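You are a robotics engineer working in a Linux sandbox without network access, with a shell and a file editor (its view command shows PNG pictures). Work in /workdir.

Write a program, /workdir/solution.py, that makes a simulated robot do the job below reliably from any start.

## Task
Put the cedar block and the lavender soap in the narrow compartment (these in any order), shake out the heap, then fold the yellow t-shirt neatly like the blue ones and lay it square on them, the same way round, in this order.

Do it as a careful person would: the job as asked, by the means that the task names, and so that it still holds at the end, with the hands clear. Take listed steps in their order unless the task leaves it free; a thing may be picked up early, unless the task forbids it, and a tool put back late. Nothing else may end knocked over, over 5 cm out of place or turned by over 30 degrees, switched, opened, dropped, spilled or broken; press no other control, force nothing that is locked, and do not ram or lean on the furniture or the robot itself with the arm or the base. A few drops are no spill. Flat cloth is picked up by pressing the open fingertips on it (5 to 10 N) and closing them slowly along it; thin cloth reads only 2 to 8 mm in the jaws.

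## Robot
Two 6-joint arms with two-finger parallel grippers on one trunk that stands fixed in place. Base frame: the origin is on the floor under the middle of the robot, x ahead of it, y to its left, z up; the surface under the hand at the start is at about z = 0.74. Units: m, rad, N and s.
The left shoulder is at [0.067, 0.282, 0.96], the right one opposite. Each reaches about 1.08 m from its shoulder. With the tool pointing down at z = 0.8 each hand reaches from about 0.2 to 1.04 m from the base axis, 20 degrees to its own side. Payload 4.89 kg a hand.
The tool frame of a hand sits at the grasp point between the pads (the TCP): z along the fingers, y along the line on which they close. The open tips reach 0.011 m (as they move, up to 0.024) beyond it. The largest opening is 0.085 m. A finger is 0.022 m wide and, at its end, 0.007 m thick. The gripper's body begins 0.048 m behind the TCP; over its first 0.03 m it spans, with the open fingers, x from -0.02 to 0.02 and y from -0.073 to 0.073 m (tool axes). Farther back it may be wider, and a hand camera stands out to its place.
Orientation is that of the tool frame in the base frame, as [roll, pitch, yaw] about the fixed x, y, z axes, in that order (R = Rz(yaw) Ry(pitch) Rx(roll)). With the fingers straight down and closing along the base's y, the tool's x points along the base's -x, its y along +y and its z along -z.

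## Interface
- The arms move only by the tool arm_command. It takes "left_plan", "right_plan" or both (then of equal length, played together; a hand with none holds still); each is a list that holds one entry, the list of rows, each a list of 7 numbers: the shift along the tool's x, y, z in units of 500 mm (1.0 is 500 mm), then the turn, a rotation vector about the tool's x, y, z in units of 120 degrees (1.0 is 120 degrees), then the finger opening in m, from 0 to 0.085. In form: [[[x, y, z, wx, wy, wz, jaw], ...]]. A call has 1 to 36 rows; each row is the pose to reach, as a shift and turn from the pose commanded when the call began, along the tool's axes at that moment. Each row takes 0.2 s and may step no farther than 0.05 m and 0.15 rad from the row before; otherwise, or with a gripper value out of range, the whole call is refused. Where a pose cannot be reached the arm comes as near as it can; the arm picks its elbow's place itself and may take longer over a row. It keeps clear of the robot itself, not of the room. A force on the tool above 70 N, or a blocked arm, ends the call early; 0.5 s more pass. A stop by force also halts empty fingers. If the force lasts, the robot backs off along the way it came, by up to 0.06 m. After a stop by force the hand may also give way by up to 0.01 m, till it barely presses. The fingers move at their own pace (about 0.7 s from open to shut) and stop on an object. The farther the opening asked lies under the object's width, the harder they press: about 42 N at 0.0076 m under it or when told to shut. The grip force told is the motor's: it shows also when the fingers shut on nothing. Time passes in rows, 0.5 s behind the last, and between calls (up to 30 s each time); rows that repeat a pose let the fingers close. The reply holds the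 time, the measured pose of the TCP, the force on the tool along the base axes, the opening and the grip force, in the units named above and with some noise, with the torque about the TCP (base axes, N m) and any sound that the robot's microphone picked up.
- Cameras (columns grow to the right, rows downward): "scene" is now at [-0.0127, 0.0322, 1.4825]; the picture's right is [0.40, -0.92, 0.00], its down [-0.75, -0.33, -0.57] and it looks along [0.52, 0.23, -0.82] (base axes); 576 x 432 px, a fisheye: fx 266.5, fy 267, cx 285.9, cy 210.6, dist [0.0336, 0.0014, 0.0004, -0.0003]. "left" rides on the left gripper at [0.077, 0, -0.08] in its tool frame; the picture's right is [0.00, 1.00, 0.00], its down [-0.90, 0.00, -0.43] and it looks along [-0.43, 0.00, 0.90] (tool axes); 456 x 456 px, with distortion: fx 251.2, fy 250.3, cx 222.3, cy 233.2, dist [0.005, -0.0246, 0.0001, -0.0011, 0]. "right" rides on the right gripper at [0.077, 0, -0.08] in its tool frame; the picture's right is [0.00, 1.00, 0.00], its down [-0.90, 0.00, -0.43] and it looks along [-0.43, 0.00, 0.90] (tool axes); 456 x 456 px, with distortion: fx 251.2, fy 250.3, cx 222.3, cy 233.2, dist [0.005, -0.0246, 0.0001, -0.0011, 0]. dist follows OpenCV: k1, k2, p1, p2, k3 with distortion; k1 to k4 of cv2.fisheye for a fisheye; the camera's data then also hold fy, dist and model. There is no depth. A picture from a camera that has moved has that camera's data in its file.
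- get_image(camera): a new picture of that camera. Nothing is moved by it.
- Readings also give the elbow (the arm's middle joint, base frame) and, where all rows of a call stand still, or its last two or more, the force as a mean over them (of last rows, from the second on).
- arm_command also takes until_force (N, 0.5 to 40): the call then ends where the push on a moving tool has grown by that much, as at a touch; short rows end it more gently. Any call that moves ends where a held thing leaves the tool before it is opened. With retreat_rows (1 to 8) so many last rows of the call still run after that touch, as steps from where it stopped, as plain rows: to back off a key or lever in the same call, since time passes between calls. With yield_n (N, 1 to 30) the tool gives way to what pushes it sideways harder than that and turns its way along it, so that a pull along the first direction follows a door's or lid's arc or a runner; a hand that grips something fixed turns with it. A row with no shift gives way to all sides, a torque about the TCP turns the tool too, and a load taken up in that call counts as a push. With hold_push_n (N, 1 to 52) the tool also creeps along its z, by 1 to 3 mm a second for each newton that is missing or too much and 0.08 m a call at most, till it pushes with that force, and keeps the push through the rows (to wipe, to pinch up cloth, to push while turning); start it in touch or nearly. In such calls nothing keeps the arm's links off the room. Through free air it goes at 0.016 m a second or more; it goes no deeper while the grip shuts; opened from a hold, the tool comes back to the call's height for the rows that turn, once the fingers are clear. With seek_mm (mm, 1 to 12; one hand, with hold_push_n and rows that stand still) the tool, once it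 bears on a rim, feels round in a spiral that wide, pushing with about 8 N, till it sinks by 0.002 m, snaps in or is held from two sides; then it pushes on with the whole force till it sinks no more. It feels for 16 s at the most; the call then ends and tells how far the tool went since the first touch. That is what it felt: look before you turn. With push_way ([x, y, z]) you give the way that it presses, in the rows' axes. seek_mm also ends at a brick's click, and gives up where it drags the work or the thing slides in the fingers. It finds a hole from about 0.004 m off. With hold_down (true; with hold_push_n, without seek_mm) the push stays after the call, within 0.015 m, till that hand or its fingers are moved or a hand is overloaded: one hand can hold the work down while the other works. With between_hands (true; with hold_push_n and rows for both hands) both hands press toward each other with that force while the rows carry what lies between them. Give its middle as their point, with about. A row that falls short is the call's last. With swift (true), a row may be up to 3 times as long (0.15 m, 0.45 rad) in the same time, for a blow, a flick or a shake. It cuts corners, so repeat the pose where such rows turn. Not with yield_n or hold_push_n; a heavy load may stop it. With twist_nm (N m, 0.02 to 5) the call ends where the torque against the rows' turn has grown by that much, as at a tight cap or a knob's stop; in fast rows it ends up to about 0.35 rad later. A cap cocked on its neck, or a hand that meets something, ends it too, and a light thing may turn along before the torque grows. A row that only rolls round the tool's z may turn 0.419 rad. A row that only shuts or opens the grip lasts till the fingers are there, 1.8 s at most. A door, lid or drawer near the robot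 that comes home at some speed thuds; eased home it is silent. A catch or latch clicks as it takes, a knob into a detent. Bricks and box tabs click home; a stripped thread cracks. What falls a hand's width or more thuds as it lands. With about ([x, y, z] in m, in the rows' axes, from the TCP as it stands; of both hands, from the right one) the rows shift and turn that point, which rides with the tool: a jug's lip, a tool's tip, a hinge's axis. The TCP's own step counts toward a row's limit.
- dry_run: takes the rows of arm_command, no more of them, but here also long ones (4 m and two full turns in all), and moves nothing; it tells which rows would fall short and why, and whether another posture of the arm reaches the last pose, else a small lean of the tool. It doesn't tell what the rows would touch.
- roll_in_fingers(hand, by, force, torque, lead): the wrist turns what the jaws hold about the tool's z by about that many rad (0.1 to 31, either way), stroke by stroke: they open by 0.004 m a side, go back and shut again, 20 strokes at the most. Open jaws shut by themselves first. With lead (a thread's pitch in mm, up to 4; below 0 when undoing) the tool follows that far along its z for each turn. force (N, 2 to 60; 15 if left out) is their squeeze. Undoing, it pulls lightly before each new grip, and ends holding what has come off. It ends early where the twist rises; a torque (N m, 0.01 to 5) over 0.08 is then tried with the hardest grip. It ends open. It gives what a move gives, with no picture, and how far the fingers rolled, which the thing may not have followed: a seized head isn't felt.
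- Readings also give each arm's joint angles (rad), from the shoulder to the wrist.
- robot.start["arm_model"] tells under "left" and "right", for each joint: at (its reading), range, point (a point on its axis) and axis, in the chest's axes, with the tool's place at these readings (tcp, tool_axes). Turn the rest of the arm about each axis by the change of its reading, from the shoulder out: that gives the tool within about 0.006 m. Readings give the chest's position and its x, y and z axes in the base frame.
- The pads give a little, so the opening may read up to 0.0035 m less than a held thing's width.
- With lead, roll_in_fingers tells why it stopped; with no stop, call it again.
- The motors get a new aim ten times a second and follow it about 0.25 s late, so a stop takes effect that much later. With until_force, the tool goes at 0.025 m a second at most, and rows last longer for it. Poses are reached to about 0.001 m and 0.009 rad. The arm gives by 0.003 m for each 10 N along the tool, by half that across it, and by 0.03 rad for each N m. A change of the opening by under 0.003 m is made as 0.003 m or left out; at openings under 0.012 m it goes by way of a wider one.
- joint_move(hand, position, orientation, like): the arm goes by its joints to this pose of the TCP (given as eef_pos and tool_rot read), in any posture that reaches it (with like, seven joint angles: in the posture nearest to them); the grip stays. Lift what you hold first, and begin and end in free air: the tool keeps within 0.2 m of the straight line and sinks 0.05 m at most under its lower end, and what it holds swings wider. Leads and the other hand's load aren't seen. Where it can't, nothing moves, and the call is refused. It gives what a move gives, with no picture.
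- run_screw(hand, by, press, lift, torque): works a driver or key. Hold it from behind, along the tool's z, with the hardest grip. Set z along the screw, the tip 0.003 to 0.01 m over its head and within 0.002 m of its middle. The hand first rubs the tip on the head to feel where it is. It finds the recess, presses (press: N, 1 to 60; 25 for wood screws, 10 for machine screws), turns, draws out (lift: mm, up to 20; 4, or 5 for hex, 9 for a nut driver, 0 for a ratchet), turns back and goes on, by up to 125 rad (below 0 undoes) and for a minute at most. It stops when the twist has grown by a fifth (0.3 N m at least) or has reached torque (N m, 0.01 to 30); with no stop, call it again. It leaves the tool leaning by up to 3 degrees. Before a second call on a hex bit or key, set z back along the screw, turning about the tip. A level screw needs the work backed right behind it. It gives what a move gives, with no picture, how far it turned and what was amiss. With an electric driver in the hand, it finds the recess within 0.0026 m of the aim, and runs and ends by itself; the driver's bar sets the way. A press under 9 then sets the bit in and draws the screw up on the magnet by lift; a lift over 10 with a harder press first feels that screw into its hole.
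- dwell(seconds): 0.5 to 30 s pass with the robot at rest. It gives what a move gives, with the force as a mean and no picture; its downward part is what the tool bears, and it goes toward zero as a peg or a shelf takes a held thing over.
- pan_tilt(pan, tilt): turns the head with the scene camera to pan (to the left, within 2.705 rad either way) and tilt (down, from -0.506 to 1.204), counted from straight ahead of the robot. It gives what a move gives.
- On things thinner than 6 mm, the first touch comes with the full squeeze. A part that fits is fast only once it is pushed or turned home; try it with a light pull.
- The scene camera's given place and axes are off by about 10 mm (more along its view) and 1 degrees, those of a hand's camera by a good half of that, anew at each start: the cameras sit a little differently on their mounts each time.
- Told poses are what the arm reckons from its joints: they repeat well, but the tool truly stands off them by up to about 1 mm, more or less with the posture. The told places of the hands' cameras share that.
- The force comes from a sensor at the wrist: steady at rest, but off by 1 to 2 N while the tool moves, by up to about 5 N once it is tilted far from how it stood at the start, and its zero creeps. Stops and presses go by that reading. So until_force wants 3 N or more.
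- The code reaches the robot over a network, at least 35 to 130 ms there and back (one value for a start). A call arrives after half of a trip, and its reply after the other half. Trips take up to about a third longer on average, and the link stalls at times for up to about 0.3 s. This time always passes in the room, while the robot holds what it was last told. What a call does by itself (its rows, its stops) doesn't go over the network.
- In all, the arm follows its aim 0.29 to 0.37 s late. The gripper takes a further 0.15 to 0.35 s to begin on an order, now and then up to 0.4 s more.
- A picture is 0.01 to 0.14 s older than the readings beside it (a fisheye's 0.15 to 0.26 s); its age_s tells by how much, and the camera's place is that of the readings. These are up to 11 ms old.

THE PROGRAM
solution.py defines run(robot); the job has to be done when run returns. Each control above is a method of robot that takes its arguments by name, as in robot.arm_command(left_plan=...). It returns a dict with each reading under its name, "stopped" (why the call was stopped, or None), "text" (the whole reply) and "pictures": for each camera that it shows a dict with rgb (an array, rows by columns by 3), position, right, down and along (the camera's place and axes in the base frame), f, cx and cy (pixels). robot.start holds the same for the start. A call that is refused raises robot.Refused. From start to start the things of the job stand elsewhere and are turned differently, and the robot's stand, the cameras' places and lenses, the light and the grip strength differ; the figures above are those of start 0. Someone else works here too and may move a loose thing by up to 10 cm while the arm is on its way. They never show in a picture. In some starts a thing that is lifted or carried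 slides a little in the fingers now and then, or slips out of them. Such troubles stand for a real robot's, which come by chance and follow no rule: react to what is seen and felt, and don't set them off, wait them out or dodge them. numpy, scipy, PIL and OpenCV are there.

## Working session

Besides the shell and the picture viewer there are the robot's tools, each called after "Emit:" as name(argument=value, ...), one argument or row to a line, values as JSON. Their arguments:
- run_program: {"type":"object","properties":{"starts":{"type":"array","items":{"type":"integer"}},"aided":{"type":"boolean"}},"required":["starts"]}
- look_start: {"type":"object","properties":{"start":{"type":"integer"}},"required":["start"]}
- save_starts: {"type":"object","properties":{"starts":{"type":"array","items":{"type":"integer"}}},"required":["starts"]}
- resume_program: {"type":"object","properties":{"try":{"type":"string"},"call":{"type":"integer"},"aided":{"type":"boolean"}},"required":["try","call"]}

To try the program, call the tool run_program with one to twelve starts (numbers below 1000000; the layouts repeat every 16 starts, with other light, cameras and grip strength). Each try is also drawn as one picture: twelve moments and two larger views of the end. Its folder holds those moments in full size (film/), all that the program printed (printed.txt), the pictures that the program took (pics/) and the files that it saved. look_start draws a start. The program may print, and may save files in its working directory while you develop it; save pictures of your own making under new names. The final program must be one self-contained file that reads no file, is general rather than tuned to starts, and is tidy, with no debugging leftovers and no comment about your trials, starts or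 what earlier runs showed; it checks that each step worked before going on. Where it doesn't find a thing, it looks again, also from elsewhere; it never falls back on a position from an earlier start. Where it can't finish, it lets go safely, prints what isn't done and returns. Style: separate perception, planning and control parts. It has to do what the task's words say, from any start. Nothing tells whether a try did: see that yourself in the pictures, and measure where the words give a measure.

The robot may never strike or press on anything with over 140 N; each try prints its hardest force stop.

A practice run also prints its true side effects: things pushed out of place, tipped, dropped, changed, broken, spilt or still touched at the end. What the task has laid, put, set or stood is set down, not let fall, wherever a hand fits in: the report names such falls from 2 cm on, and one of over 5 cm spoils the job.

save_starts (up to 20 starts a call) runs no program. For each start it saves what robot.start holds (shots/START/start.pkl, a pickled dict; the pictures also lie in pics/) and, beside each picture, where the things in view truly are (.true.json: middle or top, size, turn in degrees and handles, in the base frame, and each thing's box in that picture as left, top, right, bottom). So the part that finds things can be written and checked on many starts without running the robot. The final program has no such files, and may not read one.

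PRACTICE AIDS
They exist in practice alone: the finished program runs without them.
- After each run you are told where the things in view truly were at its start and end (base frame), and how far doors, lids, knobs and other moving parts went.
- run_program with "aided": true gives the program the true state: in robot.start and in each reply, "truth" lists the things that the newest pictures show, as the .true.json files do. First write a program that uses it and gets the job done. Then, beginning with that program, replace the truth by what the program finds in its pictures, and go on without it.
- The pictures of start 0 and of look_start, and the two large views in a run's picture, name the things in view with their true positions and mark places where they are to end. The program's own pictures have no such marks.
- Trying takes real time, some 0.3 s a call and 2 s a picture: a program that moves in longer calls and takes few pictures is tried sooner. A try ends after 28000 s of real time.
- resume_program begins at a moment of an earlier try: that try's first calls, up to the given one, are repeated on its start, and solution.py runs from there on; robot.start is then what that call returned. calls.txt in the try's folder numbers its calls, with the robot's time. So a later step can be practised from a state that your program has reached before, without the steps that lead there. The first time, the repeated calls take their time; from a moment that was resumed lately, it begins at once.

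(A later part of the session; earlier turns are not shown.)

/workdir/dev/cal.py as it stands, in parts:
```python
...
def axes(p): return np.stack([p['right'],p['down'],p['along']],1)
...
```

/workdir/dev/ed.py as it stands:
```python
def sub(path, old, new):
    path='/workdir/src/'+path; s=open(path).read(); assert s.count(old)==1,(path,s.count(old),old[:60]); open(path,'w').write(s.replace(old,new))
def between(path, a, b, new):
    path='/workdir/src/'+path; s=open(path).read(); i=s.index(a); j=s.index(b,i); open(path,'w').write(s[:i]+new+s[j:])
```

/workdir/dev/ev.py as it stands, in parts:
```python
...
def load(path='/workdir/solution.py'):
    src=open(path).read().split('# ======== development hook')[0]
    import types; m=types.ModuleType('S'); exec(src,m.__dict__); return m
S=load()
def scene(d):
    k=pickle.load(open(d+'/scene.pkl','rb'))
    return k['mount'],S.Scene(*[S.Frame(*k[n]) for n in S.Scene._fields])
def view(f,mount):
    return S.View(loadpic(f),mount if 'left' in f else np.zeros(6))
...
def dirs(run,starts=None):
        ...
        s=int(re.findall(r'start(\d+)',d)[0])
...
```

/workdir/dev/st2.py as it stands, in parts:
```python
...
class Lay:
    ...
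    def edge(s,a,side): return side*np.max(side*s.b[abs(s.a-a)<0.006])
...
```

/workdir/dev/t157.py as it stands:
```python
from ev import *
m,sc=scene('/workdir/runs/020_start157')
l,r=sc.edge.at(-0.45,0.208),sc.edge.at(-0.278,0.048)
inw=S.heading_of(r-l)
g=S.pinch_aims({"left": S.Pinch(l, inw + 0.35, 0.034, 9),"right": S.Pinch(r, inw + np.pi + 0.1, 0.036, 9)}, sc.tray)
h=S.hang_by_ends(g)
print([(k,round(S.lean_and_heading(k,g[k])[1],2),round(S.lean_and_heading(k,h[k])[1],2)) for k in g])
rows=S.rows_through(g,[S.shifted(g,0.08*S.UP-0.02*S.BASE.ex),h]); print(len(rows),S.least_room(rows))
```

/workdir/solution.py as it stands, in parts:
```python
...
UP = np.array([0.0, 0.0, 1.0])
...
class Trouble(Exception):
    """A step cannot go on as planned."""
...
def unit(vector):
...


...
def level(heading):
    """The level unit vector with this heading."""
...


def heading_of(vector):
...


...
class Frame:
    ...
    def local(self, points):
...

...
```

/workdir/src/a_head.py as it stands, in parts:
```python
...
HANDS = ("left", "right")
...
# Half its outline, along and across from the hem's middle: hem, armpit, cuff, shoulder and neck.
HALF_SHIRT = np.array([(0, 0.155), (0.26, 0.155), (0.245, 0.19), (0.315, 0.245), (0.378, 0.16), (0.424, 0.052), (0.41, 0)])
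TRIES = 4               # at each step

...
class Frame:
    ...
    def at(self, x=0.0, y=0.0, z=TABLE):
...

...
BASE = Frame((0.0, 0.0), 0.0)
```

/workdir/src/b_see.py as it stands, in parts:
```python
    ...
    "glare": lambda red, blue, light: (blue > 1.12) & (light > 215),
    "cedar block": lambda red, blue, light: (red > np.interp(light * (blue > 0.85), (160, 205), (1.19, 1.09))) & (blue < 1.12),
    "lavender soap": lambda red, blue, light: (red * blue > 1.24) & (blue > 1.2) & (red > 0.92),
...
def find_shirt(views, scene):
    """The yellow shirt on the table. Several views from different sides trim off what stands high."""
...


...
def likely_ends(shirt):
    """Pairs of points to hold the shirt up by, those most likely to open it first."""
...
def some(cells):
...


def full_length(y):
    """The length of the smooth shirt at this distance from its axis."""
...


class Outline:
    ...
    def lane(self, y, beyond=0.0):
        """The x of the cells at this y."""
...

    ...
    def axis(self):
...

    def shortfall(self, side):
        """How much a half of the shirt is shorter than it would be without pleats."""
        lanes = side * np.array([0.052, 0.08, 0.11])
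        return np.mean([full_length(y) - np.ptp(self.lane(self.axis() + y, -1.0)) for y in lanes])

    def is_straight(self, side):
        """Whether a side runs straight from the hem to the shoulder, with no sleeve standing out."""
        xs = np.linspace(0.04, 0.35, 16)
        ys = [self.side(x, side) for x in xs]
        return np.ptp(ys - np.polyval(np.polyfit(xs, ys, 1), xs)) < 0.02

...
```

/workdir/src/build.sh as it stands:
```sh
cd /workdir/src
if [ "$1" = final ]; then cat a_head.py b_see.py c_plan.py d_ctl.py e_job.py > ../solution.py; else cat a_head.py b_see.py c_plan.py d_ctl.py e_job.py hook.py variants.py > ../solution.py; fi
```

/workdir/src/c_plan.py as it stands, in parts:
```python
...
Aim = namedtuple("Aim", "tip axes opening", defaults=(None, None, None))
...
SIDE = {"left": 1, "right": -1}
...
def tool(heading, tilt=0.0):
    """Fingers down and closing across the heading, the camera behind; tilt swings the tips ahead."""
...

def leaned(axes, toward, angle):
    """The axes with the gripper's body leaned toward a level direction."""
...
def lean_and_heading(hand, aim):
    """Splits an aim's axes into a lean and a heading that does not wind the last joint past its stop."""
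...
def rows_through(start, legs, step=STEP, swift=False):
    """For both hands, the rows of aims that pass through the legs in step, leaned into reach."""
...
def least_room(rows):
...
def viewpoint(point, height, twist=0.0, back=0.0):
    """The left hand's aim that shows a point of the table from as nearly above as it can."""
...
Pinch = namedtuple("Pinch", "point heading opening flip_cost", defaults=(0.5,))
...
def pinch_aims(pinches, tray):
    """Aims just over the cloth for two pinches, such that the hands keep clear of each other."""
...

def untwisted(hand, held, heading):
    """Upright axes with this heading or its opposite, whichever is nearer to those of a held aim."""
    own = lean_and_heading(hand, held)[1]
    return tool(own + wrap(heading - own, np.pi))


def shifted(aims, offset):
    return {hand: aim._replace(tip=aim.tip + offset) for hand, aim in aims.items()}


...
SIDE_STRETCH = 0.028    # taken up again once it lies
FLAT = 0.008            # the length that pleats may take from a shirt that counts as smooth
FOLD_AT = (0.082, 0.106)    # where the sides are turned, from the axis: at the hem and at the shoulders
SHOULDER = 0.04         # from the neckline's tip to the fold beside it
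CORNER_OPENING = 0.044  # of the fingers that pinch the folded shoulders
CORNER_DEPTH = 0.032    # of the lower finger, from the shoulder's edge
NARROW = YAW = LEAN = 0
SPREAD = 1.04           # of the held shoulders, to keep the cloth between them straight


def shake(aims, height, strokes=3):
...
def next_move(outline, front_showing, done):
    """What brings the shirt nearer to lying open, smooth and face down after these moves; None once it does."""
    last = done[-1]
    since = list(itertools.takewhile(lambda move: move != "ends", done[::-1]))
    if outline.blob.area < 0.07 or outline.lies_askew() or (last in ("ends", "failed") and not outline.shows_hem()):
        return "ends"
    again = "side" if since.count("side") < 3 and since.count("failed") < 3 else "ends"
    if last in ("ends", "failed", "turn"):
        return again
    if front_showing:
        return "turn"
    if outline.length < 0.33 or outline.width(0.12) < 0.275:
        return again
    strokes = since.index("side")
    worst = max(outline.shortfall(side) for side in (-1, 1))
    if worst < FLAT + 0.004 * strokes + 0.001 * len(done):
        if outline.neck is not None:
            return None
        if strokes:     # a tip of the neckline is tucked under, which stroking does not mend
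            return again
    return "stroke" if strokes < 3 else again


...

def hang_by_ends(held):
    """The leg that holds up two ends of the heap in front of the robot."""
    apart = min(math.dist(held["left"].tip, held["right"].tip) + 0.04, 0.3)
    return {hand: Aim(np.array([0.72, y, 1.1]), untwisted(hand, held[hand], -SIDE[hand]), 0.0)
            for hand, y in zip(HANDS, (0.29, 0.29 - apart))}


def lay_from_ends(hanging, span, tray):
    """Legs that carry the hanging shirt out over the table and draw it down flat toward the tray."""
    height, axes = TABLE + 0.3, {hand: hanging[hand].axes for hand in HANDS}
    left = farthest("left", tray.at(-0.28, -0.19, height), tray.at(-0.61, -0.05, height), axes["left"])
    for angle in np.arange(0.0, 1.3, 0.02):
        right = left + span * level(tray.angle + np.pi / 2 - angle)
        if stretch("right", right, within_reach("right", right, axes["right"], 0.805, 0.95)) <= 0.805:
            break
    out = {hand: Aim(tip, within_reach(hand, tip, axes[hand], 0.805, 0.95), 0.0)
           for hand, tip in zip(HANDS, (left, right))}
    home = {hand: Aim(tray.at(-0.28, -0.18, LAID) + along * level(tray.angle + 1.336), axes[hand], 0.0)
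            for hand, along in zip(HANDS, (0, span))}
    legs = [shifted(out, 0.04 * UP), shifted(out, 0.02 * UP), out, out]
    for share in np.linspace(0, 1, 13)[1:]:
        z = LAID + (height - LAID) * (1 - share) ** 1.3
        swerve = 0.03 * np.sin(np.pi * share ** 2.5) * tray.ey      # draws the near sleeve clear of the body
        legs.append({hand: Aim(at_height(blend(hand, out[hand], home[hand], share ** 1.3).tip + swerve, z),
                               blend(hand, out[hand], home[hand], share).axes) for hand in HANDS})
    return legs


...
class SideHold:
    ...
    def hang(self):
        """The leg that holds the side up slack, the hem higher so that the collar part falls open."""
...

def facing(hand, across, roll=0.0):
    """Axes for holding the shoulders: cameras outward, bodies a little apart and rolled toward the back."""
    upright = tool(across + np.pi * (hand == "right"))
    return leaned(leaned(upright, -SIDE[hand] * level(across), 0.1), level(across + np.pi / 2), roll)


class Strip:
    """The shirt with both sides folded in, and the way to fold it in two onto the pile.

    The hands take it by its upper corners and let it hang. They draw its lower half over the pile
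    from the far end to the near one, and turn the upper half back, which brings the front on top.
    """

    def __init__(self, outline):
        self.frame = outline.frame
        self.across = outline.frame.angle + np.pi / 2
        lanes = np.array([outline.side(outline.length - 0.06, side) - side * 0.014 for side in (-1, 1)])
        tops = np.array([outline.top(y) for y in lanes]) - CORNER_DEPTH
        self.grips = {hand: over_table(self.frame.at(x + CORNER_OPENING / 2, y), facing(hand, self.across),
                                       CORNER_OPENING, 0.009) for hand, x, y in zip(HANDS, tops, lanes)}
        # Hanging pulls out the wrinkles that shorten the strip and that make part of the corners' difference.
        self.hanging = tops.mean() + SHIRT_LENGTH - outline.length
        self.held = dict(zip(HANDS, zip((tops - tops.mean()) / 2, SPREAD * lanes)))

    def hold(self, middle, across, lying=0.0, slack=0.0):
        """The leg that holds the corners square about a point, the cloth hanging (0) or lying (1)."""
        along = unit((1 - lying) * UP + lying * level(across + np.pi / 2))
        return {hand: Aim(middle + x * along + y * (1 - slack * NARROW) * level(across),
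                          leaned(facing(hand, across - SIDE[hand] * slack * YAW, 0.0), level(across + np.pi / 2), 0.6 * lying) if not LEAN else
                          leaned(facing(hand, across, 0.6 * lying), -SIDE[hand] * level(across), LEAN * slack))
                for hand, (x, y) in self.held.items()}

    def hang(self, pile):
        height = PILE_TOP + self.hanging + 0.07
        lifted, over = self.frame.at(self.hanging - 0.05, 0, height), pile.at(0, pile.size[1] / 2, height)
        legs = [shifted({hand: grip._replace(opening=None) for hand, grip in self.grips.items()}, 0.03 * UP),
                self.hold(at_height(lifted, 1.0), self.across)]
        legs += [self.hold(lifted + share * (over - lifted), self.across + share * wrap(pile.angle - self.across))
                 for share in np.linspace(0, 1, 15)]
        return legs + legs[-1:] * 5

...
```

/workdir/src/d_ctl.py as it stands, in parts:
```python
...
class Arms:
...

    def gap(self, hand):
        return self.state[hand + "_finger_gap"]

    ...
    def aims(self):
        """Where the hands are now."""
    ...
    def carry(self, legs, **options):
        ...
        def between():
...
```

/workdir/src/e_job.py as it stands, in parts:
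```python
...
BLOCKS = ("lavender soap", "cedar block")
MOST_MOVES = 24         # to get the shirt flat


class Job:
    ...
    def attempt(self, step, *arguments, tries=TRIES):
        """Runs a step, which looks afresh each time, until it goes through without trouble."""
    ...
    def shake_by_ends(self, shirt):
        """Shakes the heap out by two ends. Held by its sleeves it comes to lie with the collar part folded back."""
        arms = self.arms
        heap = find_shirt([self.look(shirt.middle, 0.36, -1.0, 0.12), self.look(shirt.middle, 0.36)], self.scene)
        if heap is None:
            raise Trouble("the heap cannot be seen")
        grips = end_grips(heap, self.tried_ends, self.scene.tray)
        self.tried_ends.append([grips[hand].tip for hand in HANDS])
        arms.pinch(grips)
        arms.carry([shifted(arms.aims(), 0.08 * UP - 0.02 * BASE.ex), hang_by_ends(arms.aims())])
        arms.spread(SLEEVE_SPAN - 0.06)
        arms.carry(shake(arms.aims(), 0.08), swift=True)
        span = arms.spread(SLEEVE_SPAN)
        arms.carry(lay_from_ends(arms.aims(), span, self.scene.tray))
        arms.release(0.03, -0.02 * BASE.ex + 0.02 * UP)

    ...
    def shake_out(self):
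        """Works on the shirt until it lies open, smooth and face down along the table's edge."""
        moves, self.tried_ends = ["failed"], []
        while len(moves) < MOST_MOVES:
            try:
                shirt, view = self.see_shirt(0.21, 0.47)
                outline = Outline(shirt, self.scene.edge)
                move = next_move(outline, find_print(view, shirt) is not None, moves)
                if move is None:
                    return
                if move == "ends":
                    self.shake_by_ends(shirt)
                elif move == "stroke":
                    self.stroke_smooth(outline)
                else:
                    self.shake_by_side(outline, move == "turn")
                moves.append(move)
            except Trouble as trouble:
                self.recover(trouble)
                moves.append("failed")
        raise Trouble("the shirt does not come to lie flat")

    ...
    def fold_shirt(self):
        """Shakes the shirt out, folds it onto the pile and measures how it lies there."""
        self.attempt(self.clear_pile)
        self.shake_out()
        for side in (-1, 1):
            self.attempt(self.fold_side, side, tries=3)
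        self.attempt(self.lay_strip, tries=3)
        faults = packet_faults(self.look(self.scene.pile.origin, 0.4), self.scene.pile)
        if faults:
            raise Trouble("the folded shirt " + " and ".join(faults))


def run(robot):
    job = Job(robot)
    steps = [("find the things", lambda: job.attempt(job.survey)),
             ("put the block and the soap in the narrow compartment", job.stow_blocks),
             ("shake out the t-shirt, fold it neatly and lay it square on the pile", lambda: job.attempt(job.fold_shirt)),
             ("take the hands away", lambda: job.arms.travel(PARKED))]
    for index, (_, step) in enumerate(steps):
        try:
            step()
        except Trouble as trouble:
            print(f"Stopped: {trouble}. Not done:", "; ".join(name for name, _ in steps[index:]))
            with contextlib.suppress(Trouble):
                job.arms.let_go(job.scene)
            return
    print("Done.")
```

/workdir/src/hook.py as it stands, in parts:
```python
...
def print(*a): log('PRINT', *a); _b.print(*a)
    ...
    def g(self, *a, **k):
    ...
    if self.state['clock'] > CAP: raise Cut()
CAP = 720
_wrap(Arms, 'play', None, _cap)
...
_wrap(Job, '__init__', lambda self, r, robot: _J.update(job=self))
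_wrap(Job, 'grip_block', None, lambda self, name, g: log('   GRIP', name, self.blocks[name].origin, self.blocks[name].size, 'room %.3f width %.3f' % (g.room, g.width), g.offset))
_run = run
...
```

```bash
cd /workdir/dev; cp ../solution.py sol020.py; cat > e21.py <<'E'
from ed import *
between('c_plan.py','def untwisted(','def shifted(','''def untwisted(hand, held, heading):
    """Upright axes with this heading or its opposite, whichever the hand gets to with less of a roll."""
    def roll(axes):
        return abs(lean_and_heading(hand, held._replace(axes=axes))[1] - lean_and_heading(hand, held)[1])
    return min(tool(heading), tool(heading + np.pi), key=roll)


''')
sub('c_plan.py','NARROW = YAW = LEAN = 0\n','')
sub('c_plan.py','''SPREAD = 1.04           # of the held shoulders, to keep the cloth between them straight
''','''SPREAD = 1.04           # of the held shoulders, to keep the cloth between them straight
SAG = 0.004             # by which the hanging shirt gives toward the side that was folded first
''')
sub('c_plan.py','''FLAT = 0.008            # the length that pleats may take from a shirt that counts as smooth
''','''FLAT = 0.008            # the length that pleats may take from a shirt that counts as smooth
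TUCK = 0.01             # the width by which its near shoulder may be turned under
''')
between('c_plan.py','    strokes = since.index("side")','def hang_by_ends','''    strokes, leeway = since.index("side"), 0.001 * len(done)
    if max(outline.shortfall(side) for side in (-1, 1)) < FLAT + 0.004 * strokes + leeway:
        if outline.neck is not None and outline.shortfall(-1, (0.08, 0.11, 0.13)) < TUCK + leeway / 3:
            return None
        if strokes:     # the neckline or the shoulder is tucked under, which stroking does not mend
            return again
    return "stroke" if strokes < 3 else again


def end_grips(shirt, tried, scene):
    """Aims for two ends of the shirt, on the table. Ends are passed over once they have been tried twice."""
    def times_tried(ends):
        return sum(all(math.dist(end[:2], old[:2]) < 0.06 for end, old in zip(ends, pair)) for pair in tried)

    borne = some(shirt.cells[scene.edge.local(shirt.cells)[:, 1] > 0.015])
    pairs = [[borne[np.argmin(np.linalg.norm(borne - end, axis=1))] for end in ends] for ends in likely_ends(shirt)]
    for left, right in sorted(pairs, key=lambda ends: times_tried(ends) // 2):
        inward = heading_of(right - left)
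        with contextlib.suppress(Trouble):
            return pinch_aims({"left": Pinch(left, inward + 0.35, 0.034, 9),
                               "right": Pinch(right, inward + np.pi + 0.1, 0.036, 9)}, scene.tray)
    raise Trouble("the hands cannot reach two ends of the shirt")


''')
between('c_plan.py','def facing(','class Strip','''def facing(hand, across):
    """Axes for holding the shoulders: cameras outward, bodies a little apart."""
    return leaned(tool(across + np.pi * (hand == "right")), -SIDE[hand] * level(across), 0.1)


''')
sub('c_plan.py','SPREAD * lanes)))','SPREAD * lanes + SAG)))')
between('c_plan.py','    def hold(self, middle','    def hang(self, pile)','''    def hold(self, middle, across, lying=0.0, slack=0.0):
        """The leg that holds the corners square about a point, the cloth hanging (0) or lying (1).

        With slack (1) they are held nearer together and turned in, so that the sleeves fall toward the middle.
        """
        back = level(across + np.pi / 2)
        along = unit((1 - lying) * UP + lying * back)
        return {hand: Aim(middle + x * along + y * (1 - 0.15 * slack) * level(across),
                          leaned(facing(hand, across - 0.4 * SIDE[hand] * slack), back, 0.6 * lying))
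                for hand, (x, y) in self.held.items()}

''')
between('b_see.py','    def shortfall(','    def is_straight','''    def shortfall(self, side, lanes=(0.052, 0.08, 0.11)):
        """How much shorter a half of the shirt is than it would be without pleats, at these distances from its axis."""
        return np.mean([full_length(y) - np.ptp(self.lane(self.axis() + side * y, -1.0)) for y in lanes])

''')
sub('e_job.py','end_grips(heap, self.tried_ends, self.scene.tray)','end_grips(heap, self.tried_ends, self.scene)')
sub('e_job.py','MOST_MOVES = 24         # to get the shirt flat\n','''PATIENCE = 1500         # s on the robot's clock, after which the shirt is not shaken any more
NEW_ROUND = 250         # s that must be left to begin with it again
''')
sub('e_job.py','while len(moves) < MOST_MOVES:','while self.arms.clock() < PATIENCE:')
sub('e_job.py','''        self.attempt(self.clear_pile)
''','''        if self.arms.clock() > PATIENCE - NEW_ROUND:
            raise Trouble("there is no time to begin with the shirt again")
        self.attempt(self.clear_pile)
''')
sub('d_ctl.py','''    def gap(self, hand):''','''    def clock(self):
        return self.state["clock"]

    def gap(self, hand):''')
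E
python e21.py; cd ../src; sed -i 's/^CAP = 720/CAP = 9999/' hook.py; echo "" > variants.py; bash build.sh; cd ../dev; python t157.py; python -m pyflakes ../solution.py | head; cat mock2.py | head -70; awk 'length>120{print FILENAME": "FNR}' ../src/[a-e]_*.py
```

```text
[('left', np.float64(-2.66), np.float64(-1.0)), ('right', np.float64(0.13), np.float64(1.0))]
15 0.0038071840682078334
"""kinematic stand-in that replays real pictures, chosen by the calling step"""
import sys,glob,pickle,json,os,traceback,time,numpy as np
sys.path.insert(0,'/workdir/dev')
from scipy.spatial.transform import Rotation as Rot
import lib0,geo
os.makedirs('/tmp/mock',exist_ok=True); os.chdir('/tmp/mock')
class Mock:
    class Refused(Exception): pass
    def __init__(s,k,ns):
        s.k=k; s.ns=ns; s.start=pickle.load(open(f'/workdir/shots/{k}/start.pkl','rb'))
        s.start['truth']=json.load(open(f'/workdir/shots/{k}/pics/000_scene.true.json'))['things']
        s.st=dict(s.start); s.n=0; s.sv=[geo.loadpic(f) for f in sorted(glob.glob(f'/workdir/runs/012_start{k+16}/pics/*_left.png'))]
        s.start['pictures']['left']=s.sv[0]; s.i=0; s.c=0
        s.cl={k:geo.loadpic(f'/workdir/runs/015_start65/pics/{n}_left.png') for k,n in dict(B='081',flat='099',half='113',strip='127',end='149').items()}
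        s.sc=pickle.load(open('/workdir/runs/015_start65/scene.pkl','rb'))
    def moved(s,p,name='edge'):
        o1,a1,_=s.sc[name]; J=s.ns['_J']['job']; e=getattr(J.scene,name); R=Rot.from_euler('z',e.angle-a1).as_matrix()
        v=s.ns['View'](p,s.sc['mount']); ax=R@v.axes@Rot.from_rotvec(-J.mount[3:]).as_matrix()
        return {**p,'position':e.origin+R@(v.position-o1)-ax@J.mount[:3],'right':ax[:,0],'down':ax[:,1],'along':ax[:,2]}
    def arm_command(s,**k):
        s.n+=1; where=[f.name for f in traceback.extract_stack() if hasattr(s.ns['Job'],f.name) or f.name=='run'][-1]
        for h in ('left','right'):
            if h+'_plan' not in k: continue
            rows=k[h+'_plan'][0]; assert 1<=len(rows)<=36; json.dumps(k)
            p0=np.array(s.st[h+'_eef_pos']); R0=Rot.from_euler('xyz',s.st[h+'_tool_rot']).as_matrix(); pp,RR=p0,R0
            m=3 if k.get('swift') else 1; worst=0; j=0; low=9
            for r in rows:
                p=p0+R0@np.array(r[:3])*0.5; R=R0@Rot.from_rotvec(np.array(r[3:6])*np.radians(120)).as_matrix()
                assert np.linalg.norm(p-pp)<=0.05*m+1e-9 and Rot.from_matrix(RR.T@R).magnitude()<=0.15*m+1e-9 and 0<=r[6]<=0.085,(where,h,r)
                st,j6,_=lib0.posture(h,p,R); worst=max(worst,st); j=max(j,abs(j6)); pp,RR=p,R; low=min(low,(p+R@[0.077,0,-0.088])[2])
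            if worst>0.814 or j>2.95 or low<0.772: print('  !!',where,h,'reach %.3f j6 %.2f cam %.3f'%(worst,j,low))
            s.st[h+'_eef_pos']=list(pp); s.st[h+'_tool_rot']=list(Rot.from_matrix(RR).as_euler('xyz'))
            s.st[h+'_finger_gap']=max(0.003,rows[-1][6]) if not(where=='grip_block' and rows[-1][6]<0.04 and len(rows)==1) else rows[-1][6]+0.015
            s.st[h+'_finger_force']=40*(rows[-1][6]<0.001)
        s.st['clock']+=0.2*len(rows)+0.5
        return dict(s.st)
    def get_image(s,camera):
        st=[f.name for f in traceback.extract_stack()]; J=s.ns['_J']['job']
        if camera!='left': p=s.start['pictures'][camera]
        elif 'see_pile' in st or sys._getframe(4).f_locals.get('what')=='the tray': p=s.sv[4]
        elif 'survey' in st and 'seek' in st: p=s.sv[1]
        elif 'survey' in st: s.i+=1; p=s.sv[s.i]
        elif 'grip_block' in st: p={**s.sv[6],'rgb':s.sv[6]['rgb']*0}
        elif 'stow_blocks' in st: p=s.sv[6]
        elif 'shake_by_ends' in st: s.c+=1; p=s.sv[7+s.c%2]
        elif 'shake_out' in st:
            s.m=getattr(s,'m',-1)+1; p=s.sv[7] if s.m==0 else s.moved(s.cl[['B','flat','flat','flat','flat','flat','flat','flat'][min(s.m-1,7)]])
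        elif 'fold_side' in st:
            s.f=getattr(s,'f',-1)+1; p=s.moved(s.cl[['flat','half','half','strip'][s.f%4]])
        elif 'lay_strip' in st: p=s.moved(s.cl['strip'])
        elif 'clear_pile' in st and not hasattr(s,'m'): p=s.sv[4]
        else: p=s.moved(s.cl['end'],'pile')
        return {**s.st,'pictures':{camera:p}}
    def pan_tilt(s,pan,tilt): return dict(s.st)
for k in map(int,sys.argv[1:]):
    ns={}; exec(open('/workdir/solution.py').read(),ns); ns['VARIANTS']={k:dict(FLAT=0.02,DIAG=1,RELAY=[dict(NARROW=0.35),dict(YAW=0.5),dict(YAW=-0.5),dict(LEAN=0.4)])}; t=time.time()
    if os.path.exists('log.txt'): os.remove('log.txt')
    mb=ns['Job'].measure_block; done={}
    sd=ns['Job'].set_block_down
    def setd(j,name,grip,place):
        r=sd(j,name,grip,place); done[name]=ns['Frame'](place.origin,place.angle,(0.05,0.033)); return r
    def meas(j,name):
        b=mb(j,name); j.blocks.update(done); return j.blocks[name]
    ns['Job'].set_block_down=setd; ns['Job'].measure_block=meas
    m=Mock(k,ns); print('==',k); ns['run'](m); print('  clock',round(m.st['clock']),'calls',m.n,'cpu',round(time.time()-t))
    os.system(f"cp log.txt log{k}.txt; grep -E 'Trace|Error' log.txt")
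../src/a_head.py: 30
../src/b_see.py: 13
../src/e_job.py: 288
python3.13: No module named pyflakes
```

```bash
cd /workdir/dev; cat > e22.py <<'E'
from ed import *
between('c_plan.py','        with contextlib.suppress(Trouble):\n            return pinch_aims({"left": Pinch(left','def lay_from_ends','''        with contextlib.suppress(Trouble):
            grips = pinch_aims({"left": Pinch(left, inward + 0.35, 0.034, 9),
                                "right": Pinch(right, inward + np.pi + 0.1, 0.036, 9)}, scene.tray)
            if least_room(rows_through(grips, hang_by_ends(grips))) > 0.018:
                return grips
    raise Trouble("the hands cannot reach two ends of the shirt")


def hang_by_ends(held):
    """Legs that lift two ends of the heap and hold them up in front of the robot."""
    apart = min(math.dist(held["left"].tip, held["right"].tip) + 0.04, 0.3)
    aloft = {hand: Aim(np.array([0.72, y, 1.1]), untwisted(hand, held[hand], -SIDE[hand]), 0.0)
             for hand, y in zip(HANDS, (0.29, 0.29 - apart))}
    return [shifted(held, 0.08 * UP - 0.02 * BASE.ex), aloft]


''')
sub('e_job.py','arms.carry([shifted(arms.aims(), 0.08 * UP - 0.02 * BASE.ex), hang_by_ends(arms.aims())])','arms.carry(hang_by_ends(arms.aims()))')
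sub('a_head.py','''HALF_SHIRT = np.array([(0, 0.155), (0.26, 0.155), (0.245, 0.19), (0.315, 0.245), (0.378, 0.16), (0.424, 0.052), (0.41, 0)])''',
'''HALF_SHIRT = np.array([(0, 0.155), (0.26, 0.155), (0.245, 0.19), (0.315, 0.245), (0.378, 0.16),
                       (0.424, 0.052), (0.41, 0)])''')
sub('b_see.py','''    "cedar block": lambda red, blue, light: (red > np.interp(light * (blue > 0.85), (160, 205), (1.19, 1.09))) & (blue < 1.12),''',
'''    "cedar block": lambda red, blue, light: ((red > np.interp(light * (blue > 0.85), (160, 205), (1.19, 1.09)))
                                             & (blue < 1.12)),''')
sub('e_job.py','''             ("shake out the t-shirt, fold it neatly and lay it square on the pile", lambda: job.attempt(job.fold_shirt)),''',
'''             ("shake out the t-shirt, fold it and lay it square on the pile", lambda: job.attempt(job.fold_shirt)),''')
E
python e22.py; cd ../src; bash build.sh; cd ../dev; cat > teg.py <<'E'
"""on the first heaps of past runs: is the first pair of ends still taken, and with how much room?"""
from ev import *
import json,time
def num(f): return int(f.split('/')[-1].split('_')[0])
for run in sys.argv[1:]:
  for s,d in dirs(run):
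    try: m,sc=scene(d)
    except Exception: continue
    fs=sorted(glob.glob(d+'/pics/*_left.png'),key=num)
    w=S.viewpoint(sc.edge.at(-0.39,0.21),0.47); P=w.tip+w.axes@S.CAMERA
    hi=[f for f in fs if num(f)>20 and np.linalg.norm(np.array(json.load(open(f[:-4]+'.json'))['position'])-P)<0.012]
    if not hi: continue
    i=fs.index(hi[0]); heap=S.find_shirt([view(f,m) for f in fs[i+1:i+3]],sc)
    e=S.likely_ends(heap)[0]; g=S.end_grips(heap,[],sc)
    print(run,s,s%16,'off %.3f %.3f'%tuple(np.linalg.norm(g[h].tip[:2]-p[:2]) for h,p in zip(S.HANDS,e)),'room %.3f'%S.least_room(S.rows_through(g,S.hang_by_ends(g))),[round(S.lean_and_heading(h,S.hang_by_ends(g)[1][h])[1],1) for h in S.HANDS])
E
python teg.py 016 017 018 019 020
```

```text
016 80 0 off 0.001 0.001 room 0.204 [np.float64(-1.0), np.float64(1.0)]
016 81 1 off 0.001 0.001 room 0.111 [np.float64(-1.0), np.float64(1.0)]
016 82 2 off 0.001 0.001 room 0.192 [np.float64(-1.0), np.float64(1.0)]
016 83 3 off 0.001 0.003 room 0.159 [np.float64(-1.0), np.float64(1.0)]
016 84 4 off 0.004 0.003 room 0.166 [np.float64(-1.0), np.float64(1.0)]
016 86 6 off 0.001 0.000 room 0.082 [np.float64(-1.0), np.float64(1.0)]
016 87 7 off 0.000 0.002 room 0.192 [np.float64(-1.0), np.float64(1.0)]
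016 89 9 off 0.001 0.001 room 0.149 [np.float64(-1.0), np.float64(1.0)]
016 90 10 off 0.001 0.001 room 0.093 [np.float64(-1.0), np.float64(1.0)]
016 92 12 off 0.001 0.001 room 0.134 [np.float64(-1.0), np.float64(1.0)]
016 93 13 off 0.000 0.003 room 0.074 [np.float64(-1.0), np.float64(1.0)]
017 96 0 off 0.000 0.001 room 0.120 [np.float64(-1.0), np.float64(1.0)]
017 97 1 off 0.000 0.001 room 0.120 [np.float64(-1.0), np.float64(1.0)]
017 98 2 off 0.001 0.001 room 0.123 [np.float64(-1.0), np.float64(1.0)]
017 99 3 off 0.001 0.001 room 0.123 [np.float64(-1.0), np.float64(1.0)]
017 100 4 off 0.001 0.001 room 0.115 [np.float64(-1.0), np.float64(1.0)]
017 101 5 off 0.001 0.001 room 0.116 [np.float64(-1.0), np.float64(1.0)]
017 102 6 off 0.001 0.000 room 0.097 [np.float64(-1.0), np.float64(1.0)]
017 104 8 off 0.001 0.001 room 0.116 [np.float64(-1.0), np.float64(1.0)]
017 105 9 off 0.000 0.000 room 0.119 [np.float64(-1.0), np.float64(1.0)]
017 107 11 off 0.001 0.000 room 0.122 [np.float64(-1.0), np.float64(1.0)]
017 109 13 off 0.004 0.001 room 0.152 [np.float64(-1.0), np.float64(1.0)]
017 111 15 off 0.001 0.000 room 0.114 [np.float64(-1.0), np.float64(1.0)]
018 112 0 off 0.000 0.000 room 0.122 [np.float64(-1.0), np.float64(1.0)]
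018 114 2 off 0.001 0.001 room 0.119 [np.float64(-1.0), np.float64(1.0)]
018 115 3 off 0.001 0.001 room 0.123 [np.float64(-1.0), np.float64(1.0)]
018 116 4 off 0.001 0.001 room 0.113 [np.float64(-1.0), np.float64(1.0)]
018 117 5 off 0.000 0.001 room 0.115 [np.float64(-1.0), np.float64(1.0)]
018 118 6 off 0.001 0.000 room 0.099 [np.float64(-1.0), np.float64(1.0)]
018 119 7 off 0.000 0.001 room 0.117 [np.float64(-1.0), np.float64(1.0)]
018 120 8 off 0.001 0.001 room 0.115 [np.float64(-1.0), np.float64(1.0)]
018 122 10 off 0.001 0.001 room 0.104 [np.float64(-1.0), np.float64(1.0)]
018 125 13 off 0.004 0.001 room 0.151 [np.float64(-1.0), np.float64(1.0)]
018 126 14 off 0.000 0.001 room 0.106 [np.float64(-1.0), np.float64(1.0)]
019 128 0 off 0.001 0.001 room 0.119 [np.float64(-1.0), np.float64(1.0)]
019 129 1 off 0.001 0.000 room 0.121 [np.float64(-1.0), np.float64(1.0)]
019 130 2 off 0.001 0.001 room 0.120 [np.float64(-1.0), np.float64(1.0)]
019 131 3 off 0.001 0.001 room 0.123 [np.float64(-1.0), np.float64(1.0)]
019 132 4 off 0.001 0.001 room 0.116 [np.float64(-1.0), np.float64(1.0)]
019 133 5 off 0.000 0.001 room 0.114 [np.float64(-1.0), np.float64(1.0)]
019 134 6 off 0.001 0.000 room 0.098 [np.float64(-1.0), np.float64(1.0)]
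019 135 7 off 0.001 0.001 room 0.117 [np.float64(-1.0), np.float64(1.0)]
019 136 8 off 0.000 0.001 room 0.114 [np.float64(-1.0), np.float64(1.0)]
019 137 9 off 0.001 0.000 room 0.120 [np.float64(-1.0), np.float64(1.0)]
019 139 11 off 0.001 0.001 room 0.121 [np.float64(-1.0), np.float64(1.0)]
019 141 13 off 0.003 0.001 room 0.147 [np.float64(-1.0), np.float64(1.0)]
020 144 0 off 0.001 0.001 room 0.121 [np.float64(-1.0), np.float64(1.0)]
020 145 1 off 0.001 0.001 room 0.119 [np.float64(-1.0), np.float64(1.0)]
020 146 2 off 0.001 0.001 room 0.121 [np.float64(-1.0), np.float64(1.0)]
020 147 3 off 0.001 0.001 room 0.119 [np.float64(-1.0), np.float64(1.0)]
020 148 4 off 0.001 0.001 room 0.115 [np.float64(-1.0), np.float64(1.0)]
020 150 6 off 0.001 0.000 room 0.100 [np.float64(-1.0), np.float64(1.0)]
020 151 7 off 0.000 0.001 room 0.118 [np.float64(-1.0), np.float64(1.0)]
020 153 9 off 0.001 0.000 room 0.120 [np.float64(-1.0), np.float64(1.0)]
020 154 10 off 0.001 0.001 room 0.101 [np.float64(-1.0), np.float64(1.0)]
020 157 13 off 0.004 0.001 room 0.152 [np.float64(-1.0), np.float64(1.0)]
020 158 14 off 0.001 0.001 room 0.108 [np.float64(-1.0), np.float64(1.0)]
020 159 15 off 0.001 0.001 room 0.116 [np.float64(-1.0), np.float64(1.0)]
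```

```bash
cd /workdir/dev; grep -h -A1 "OUTLINE fold_side" ../runs/0{18,19,20}_start*/log.txt | grep PINCH | sed -E 's/\[[^]]*\]//g' | awk '{print ($4>1.5||$4<-1.5)?"Lflip":"L", ($9>1.5||$9<-1.5)?"Rflip":"R"}' | sort | uniq -c; sed -i "s/dict(FLAT=0.02,DIAG=1,RELAY=.*LEAN=0.4)\])}/dict(FLAT=0.02,TUCK=0.04)}/" mock2.py; grep -c TUCK mock2.py; (for k in 0 4 13; do timeout 500 python mock2.py $k 2>&1 | tail -8; done)
```

```text
     82 L R
1
== 0
moves ends side
Edges [-0.106  0.082 -0.116  0.108] pile [0.179 0.216]
Done.
  clock 215 calls 99 cpu 18
== 4
moves ends side
Edges [-0.106  0.082 -0.116  0.108] pile [0.179 0.216]
Done.
  clock 222 calls 99 cpu 17
== 13
moves ends side
Edges [-0.106  0.082 -0.116  0.108] pile [0.18  0.216]
Done.
  clock 245 calls 108 cpu 18
```

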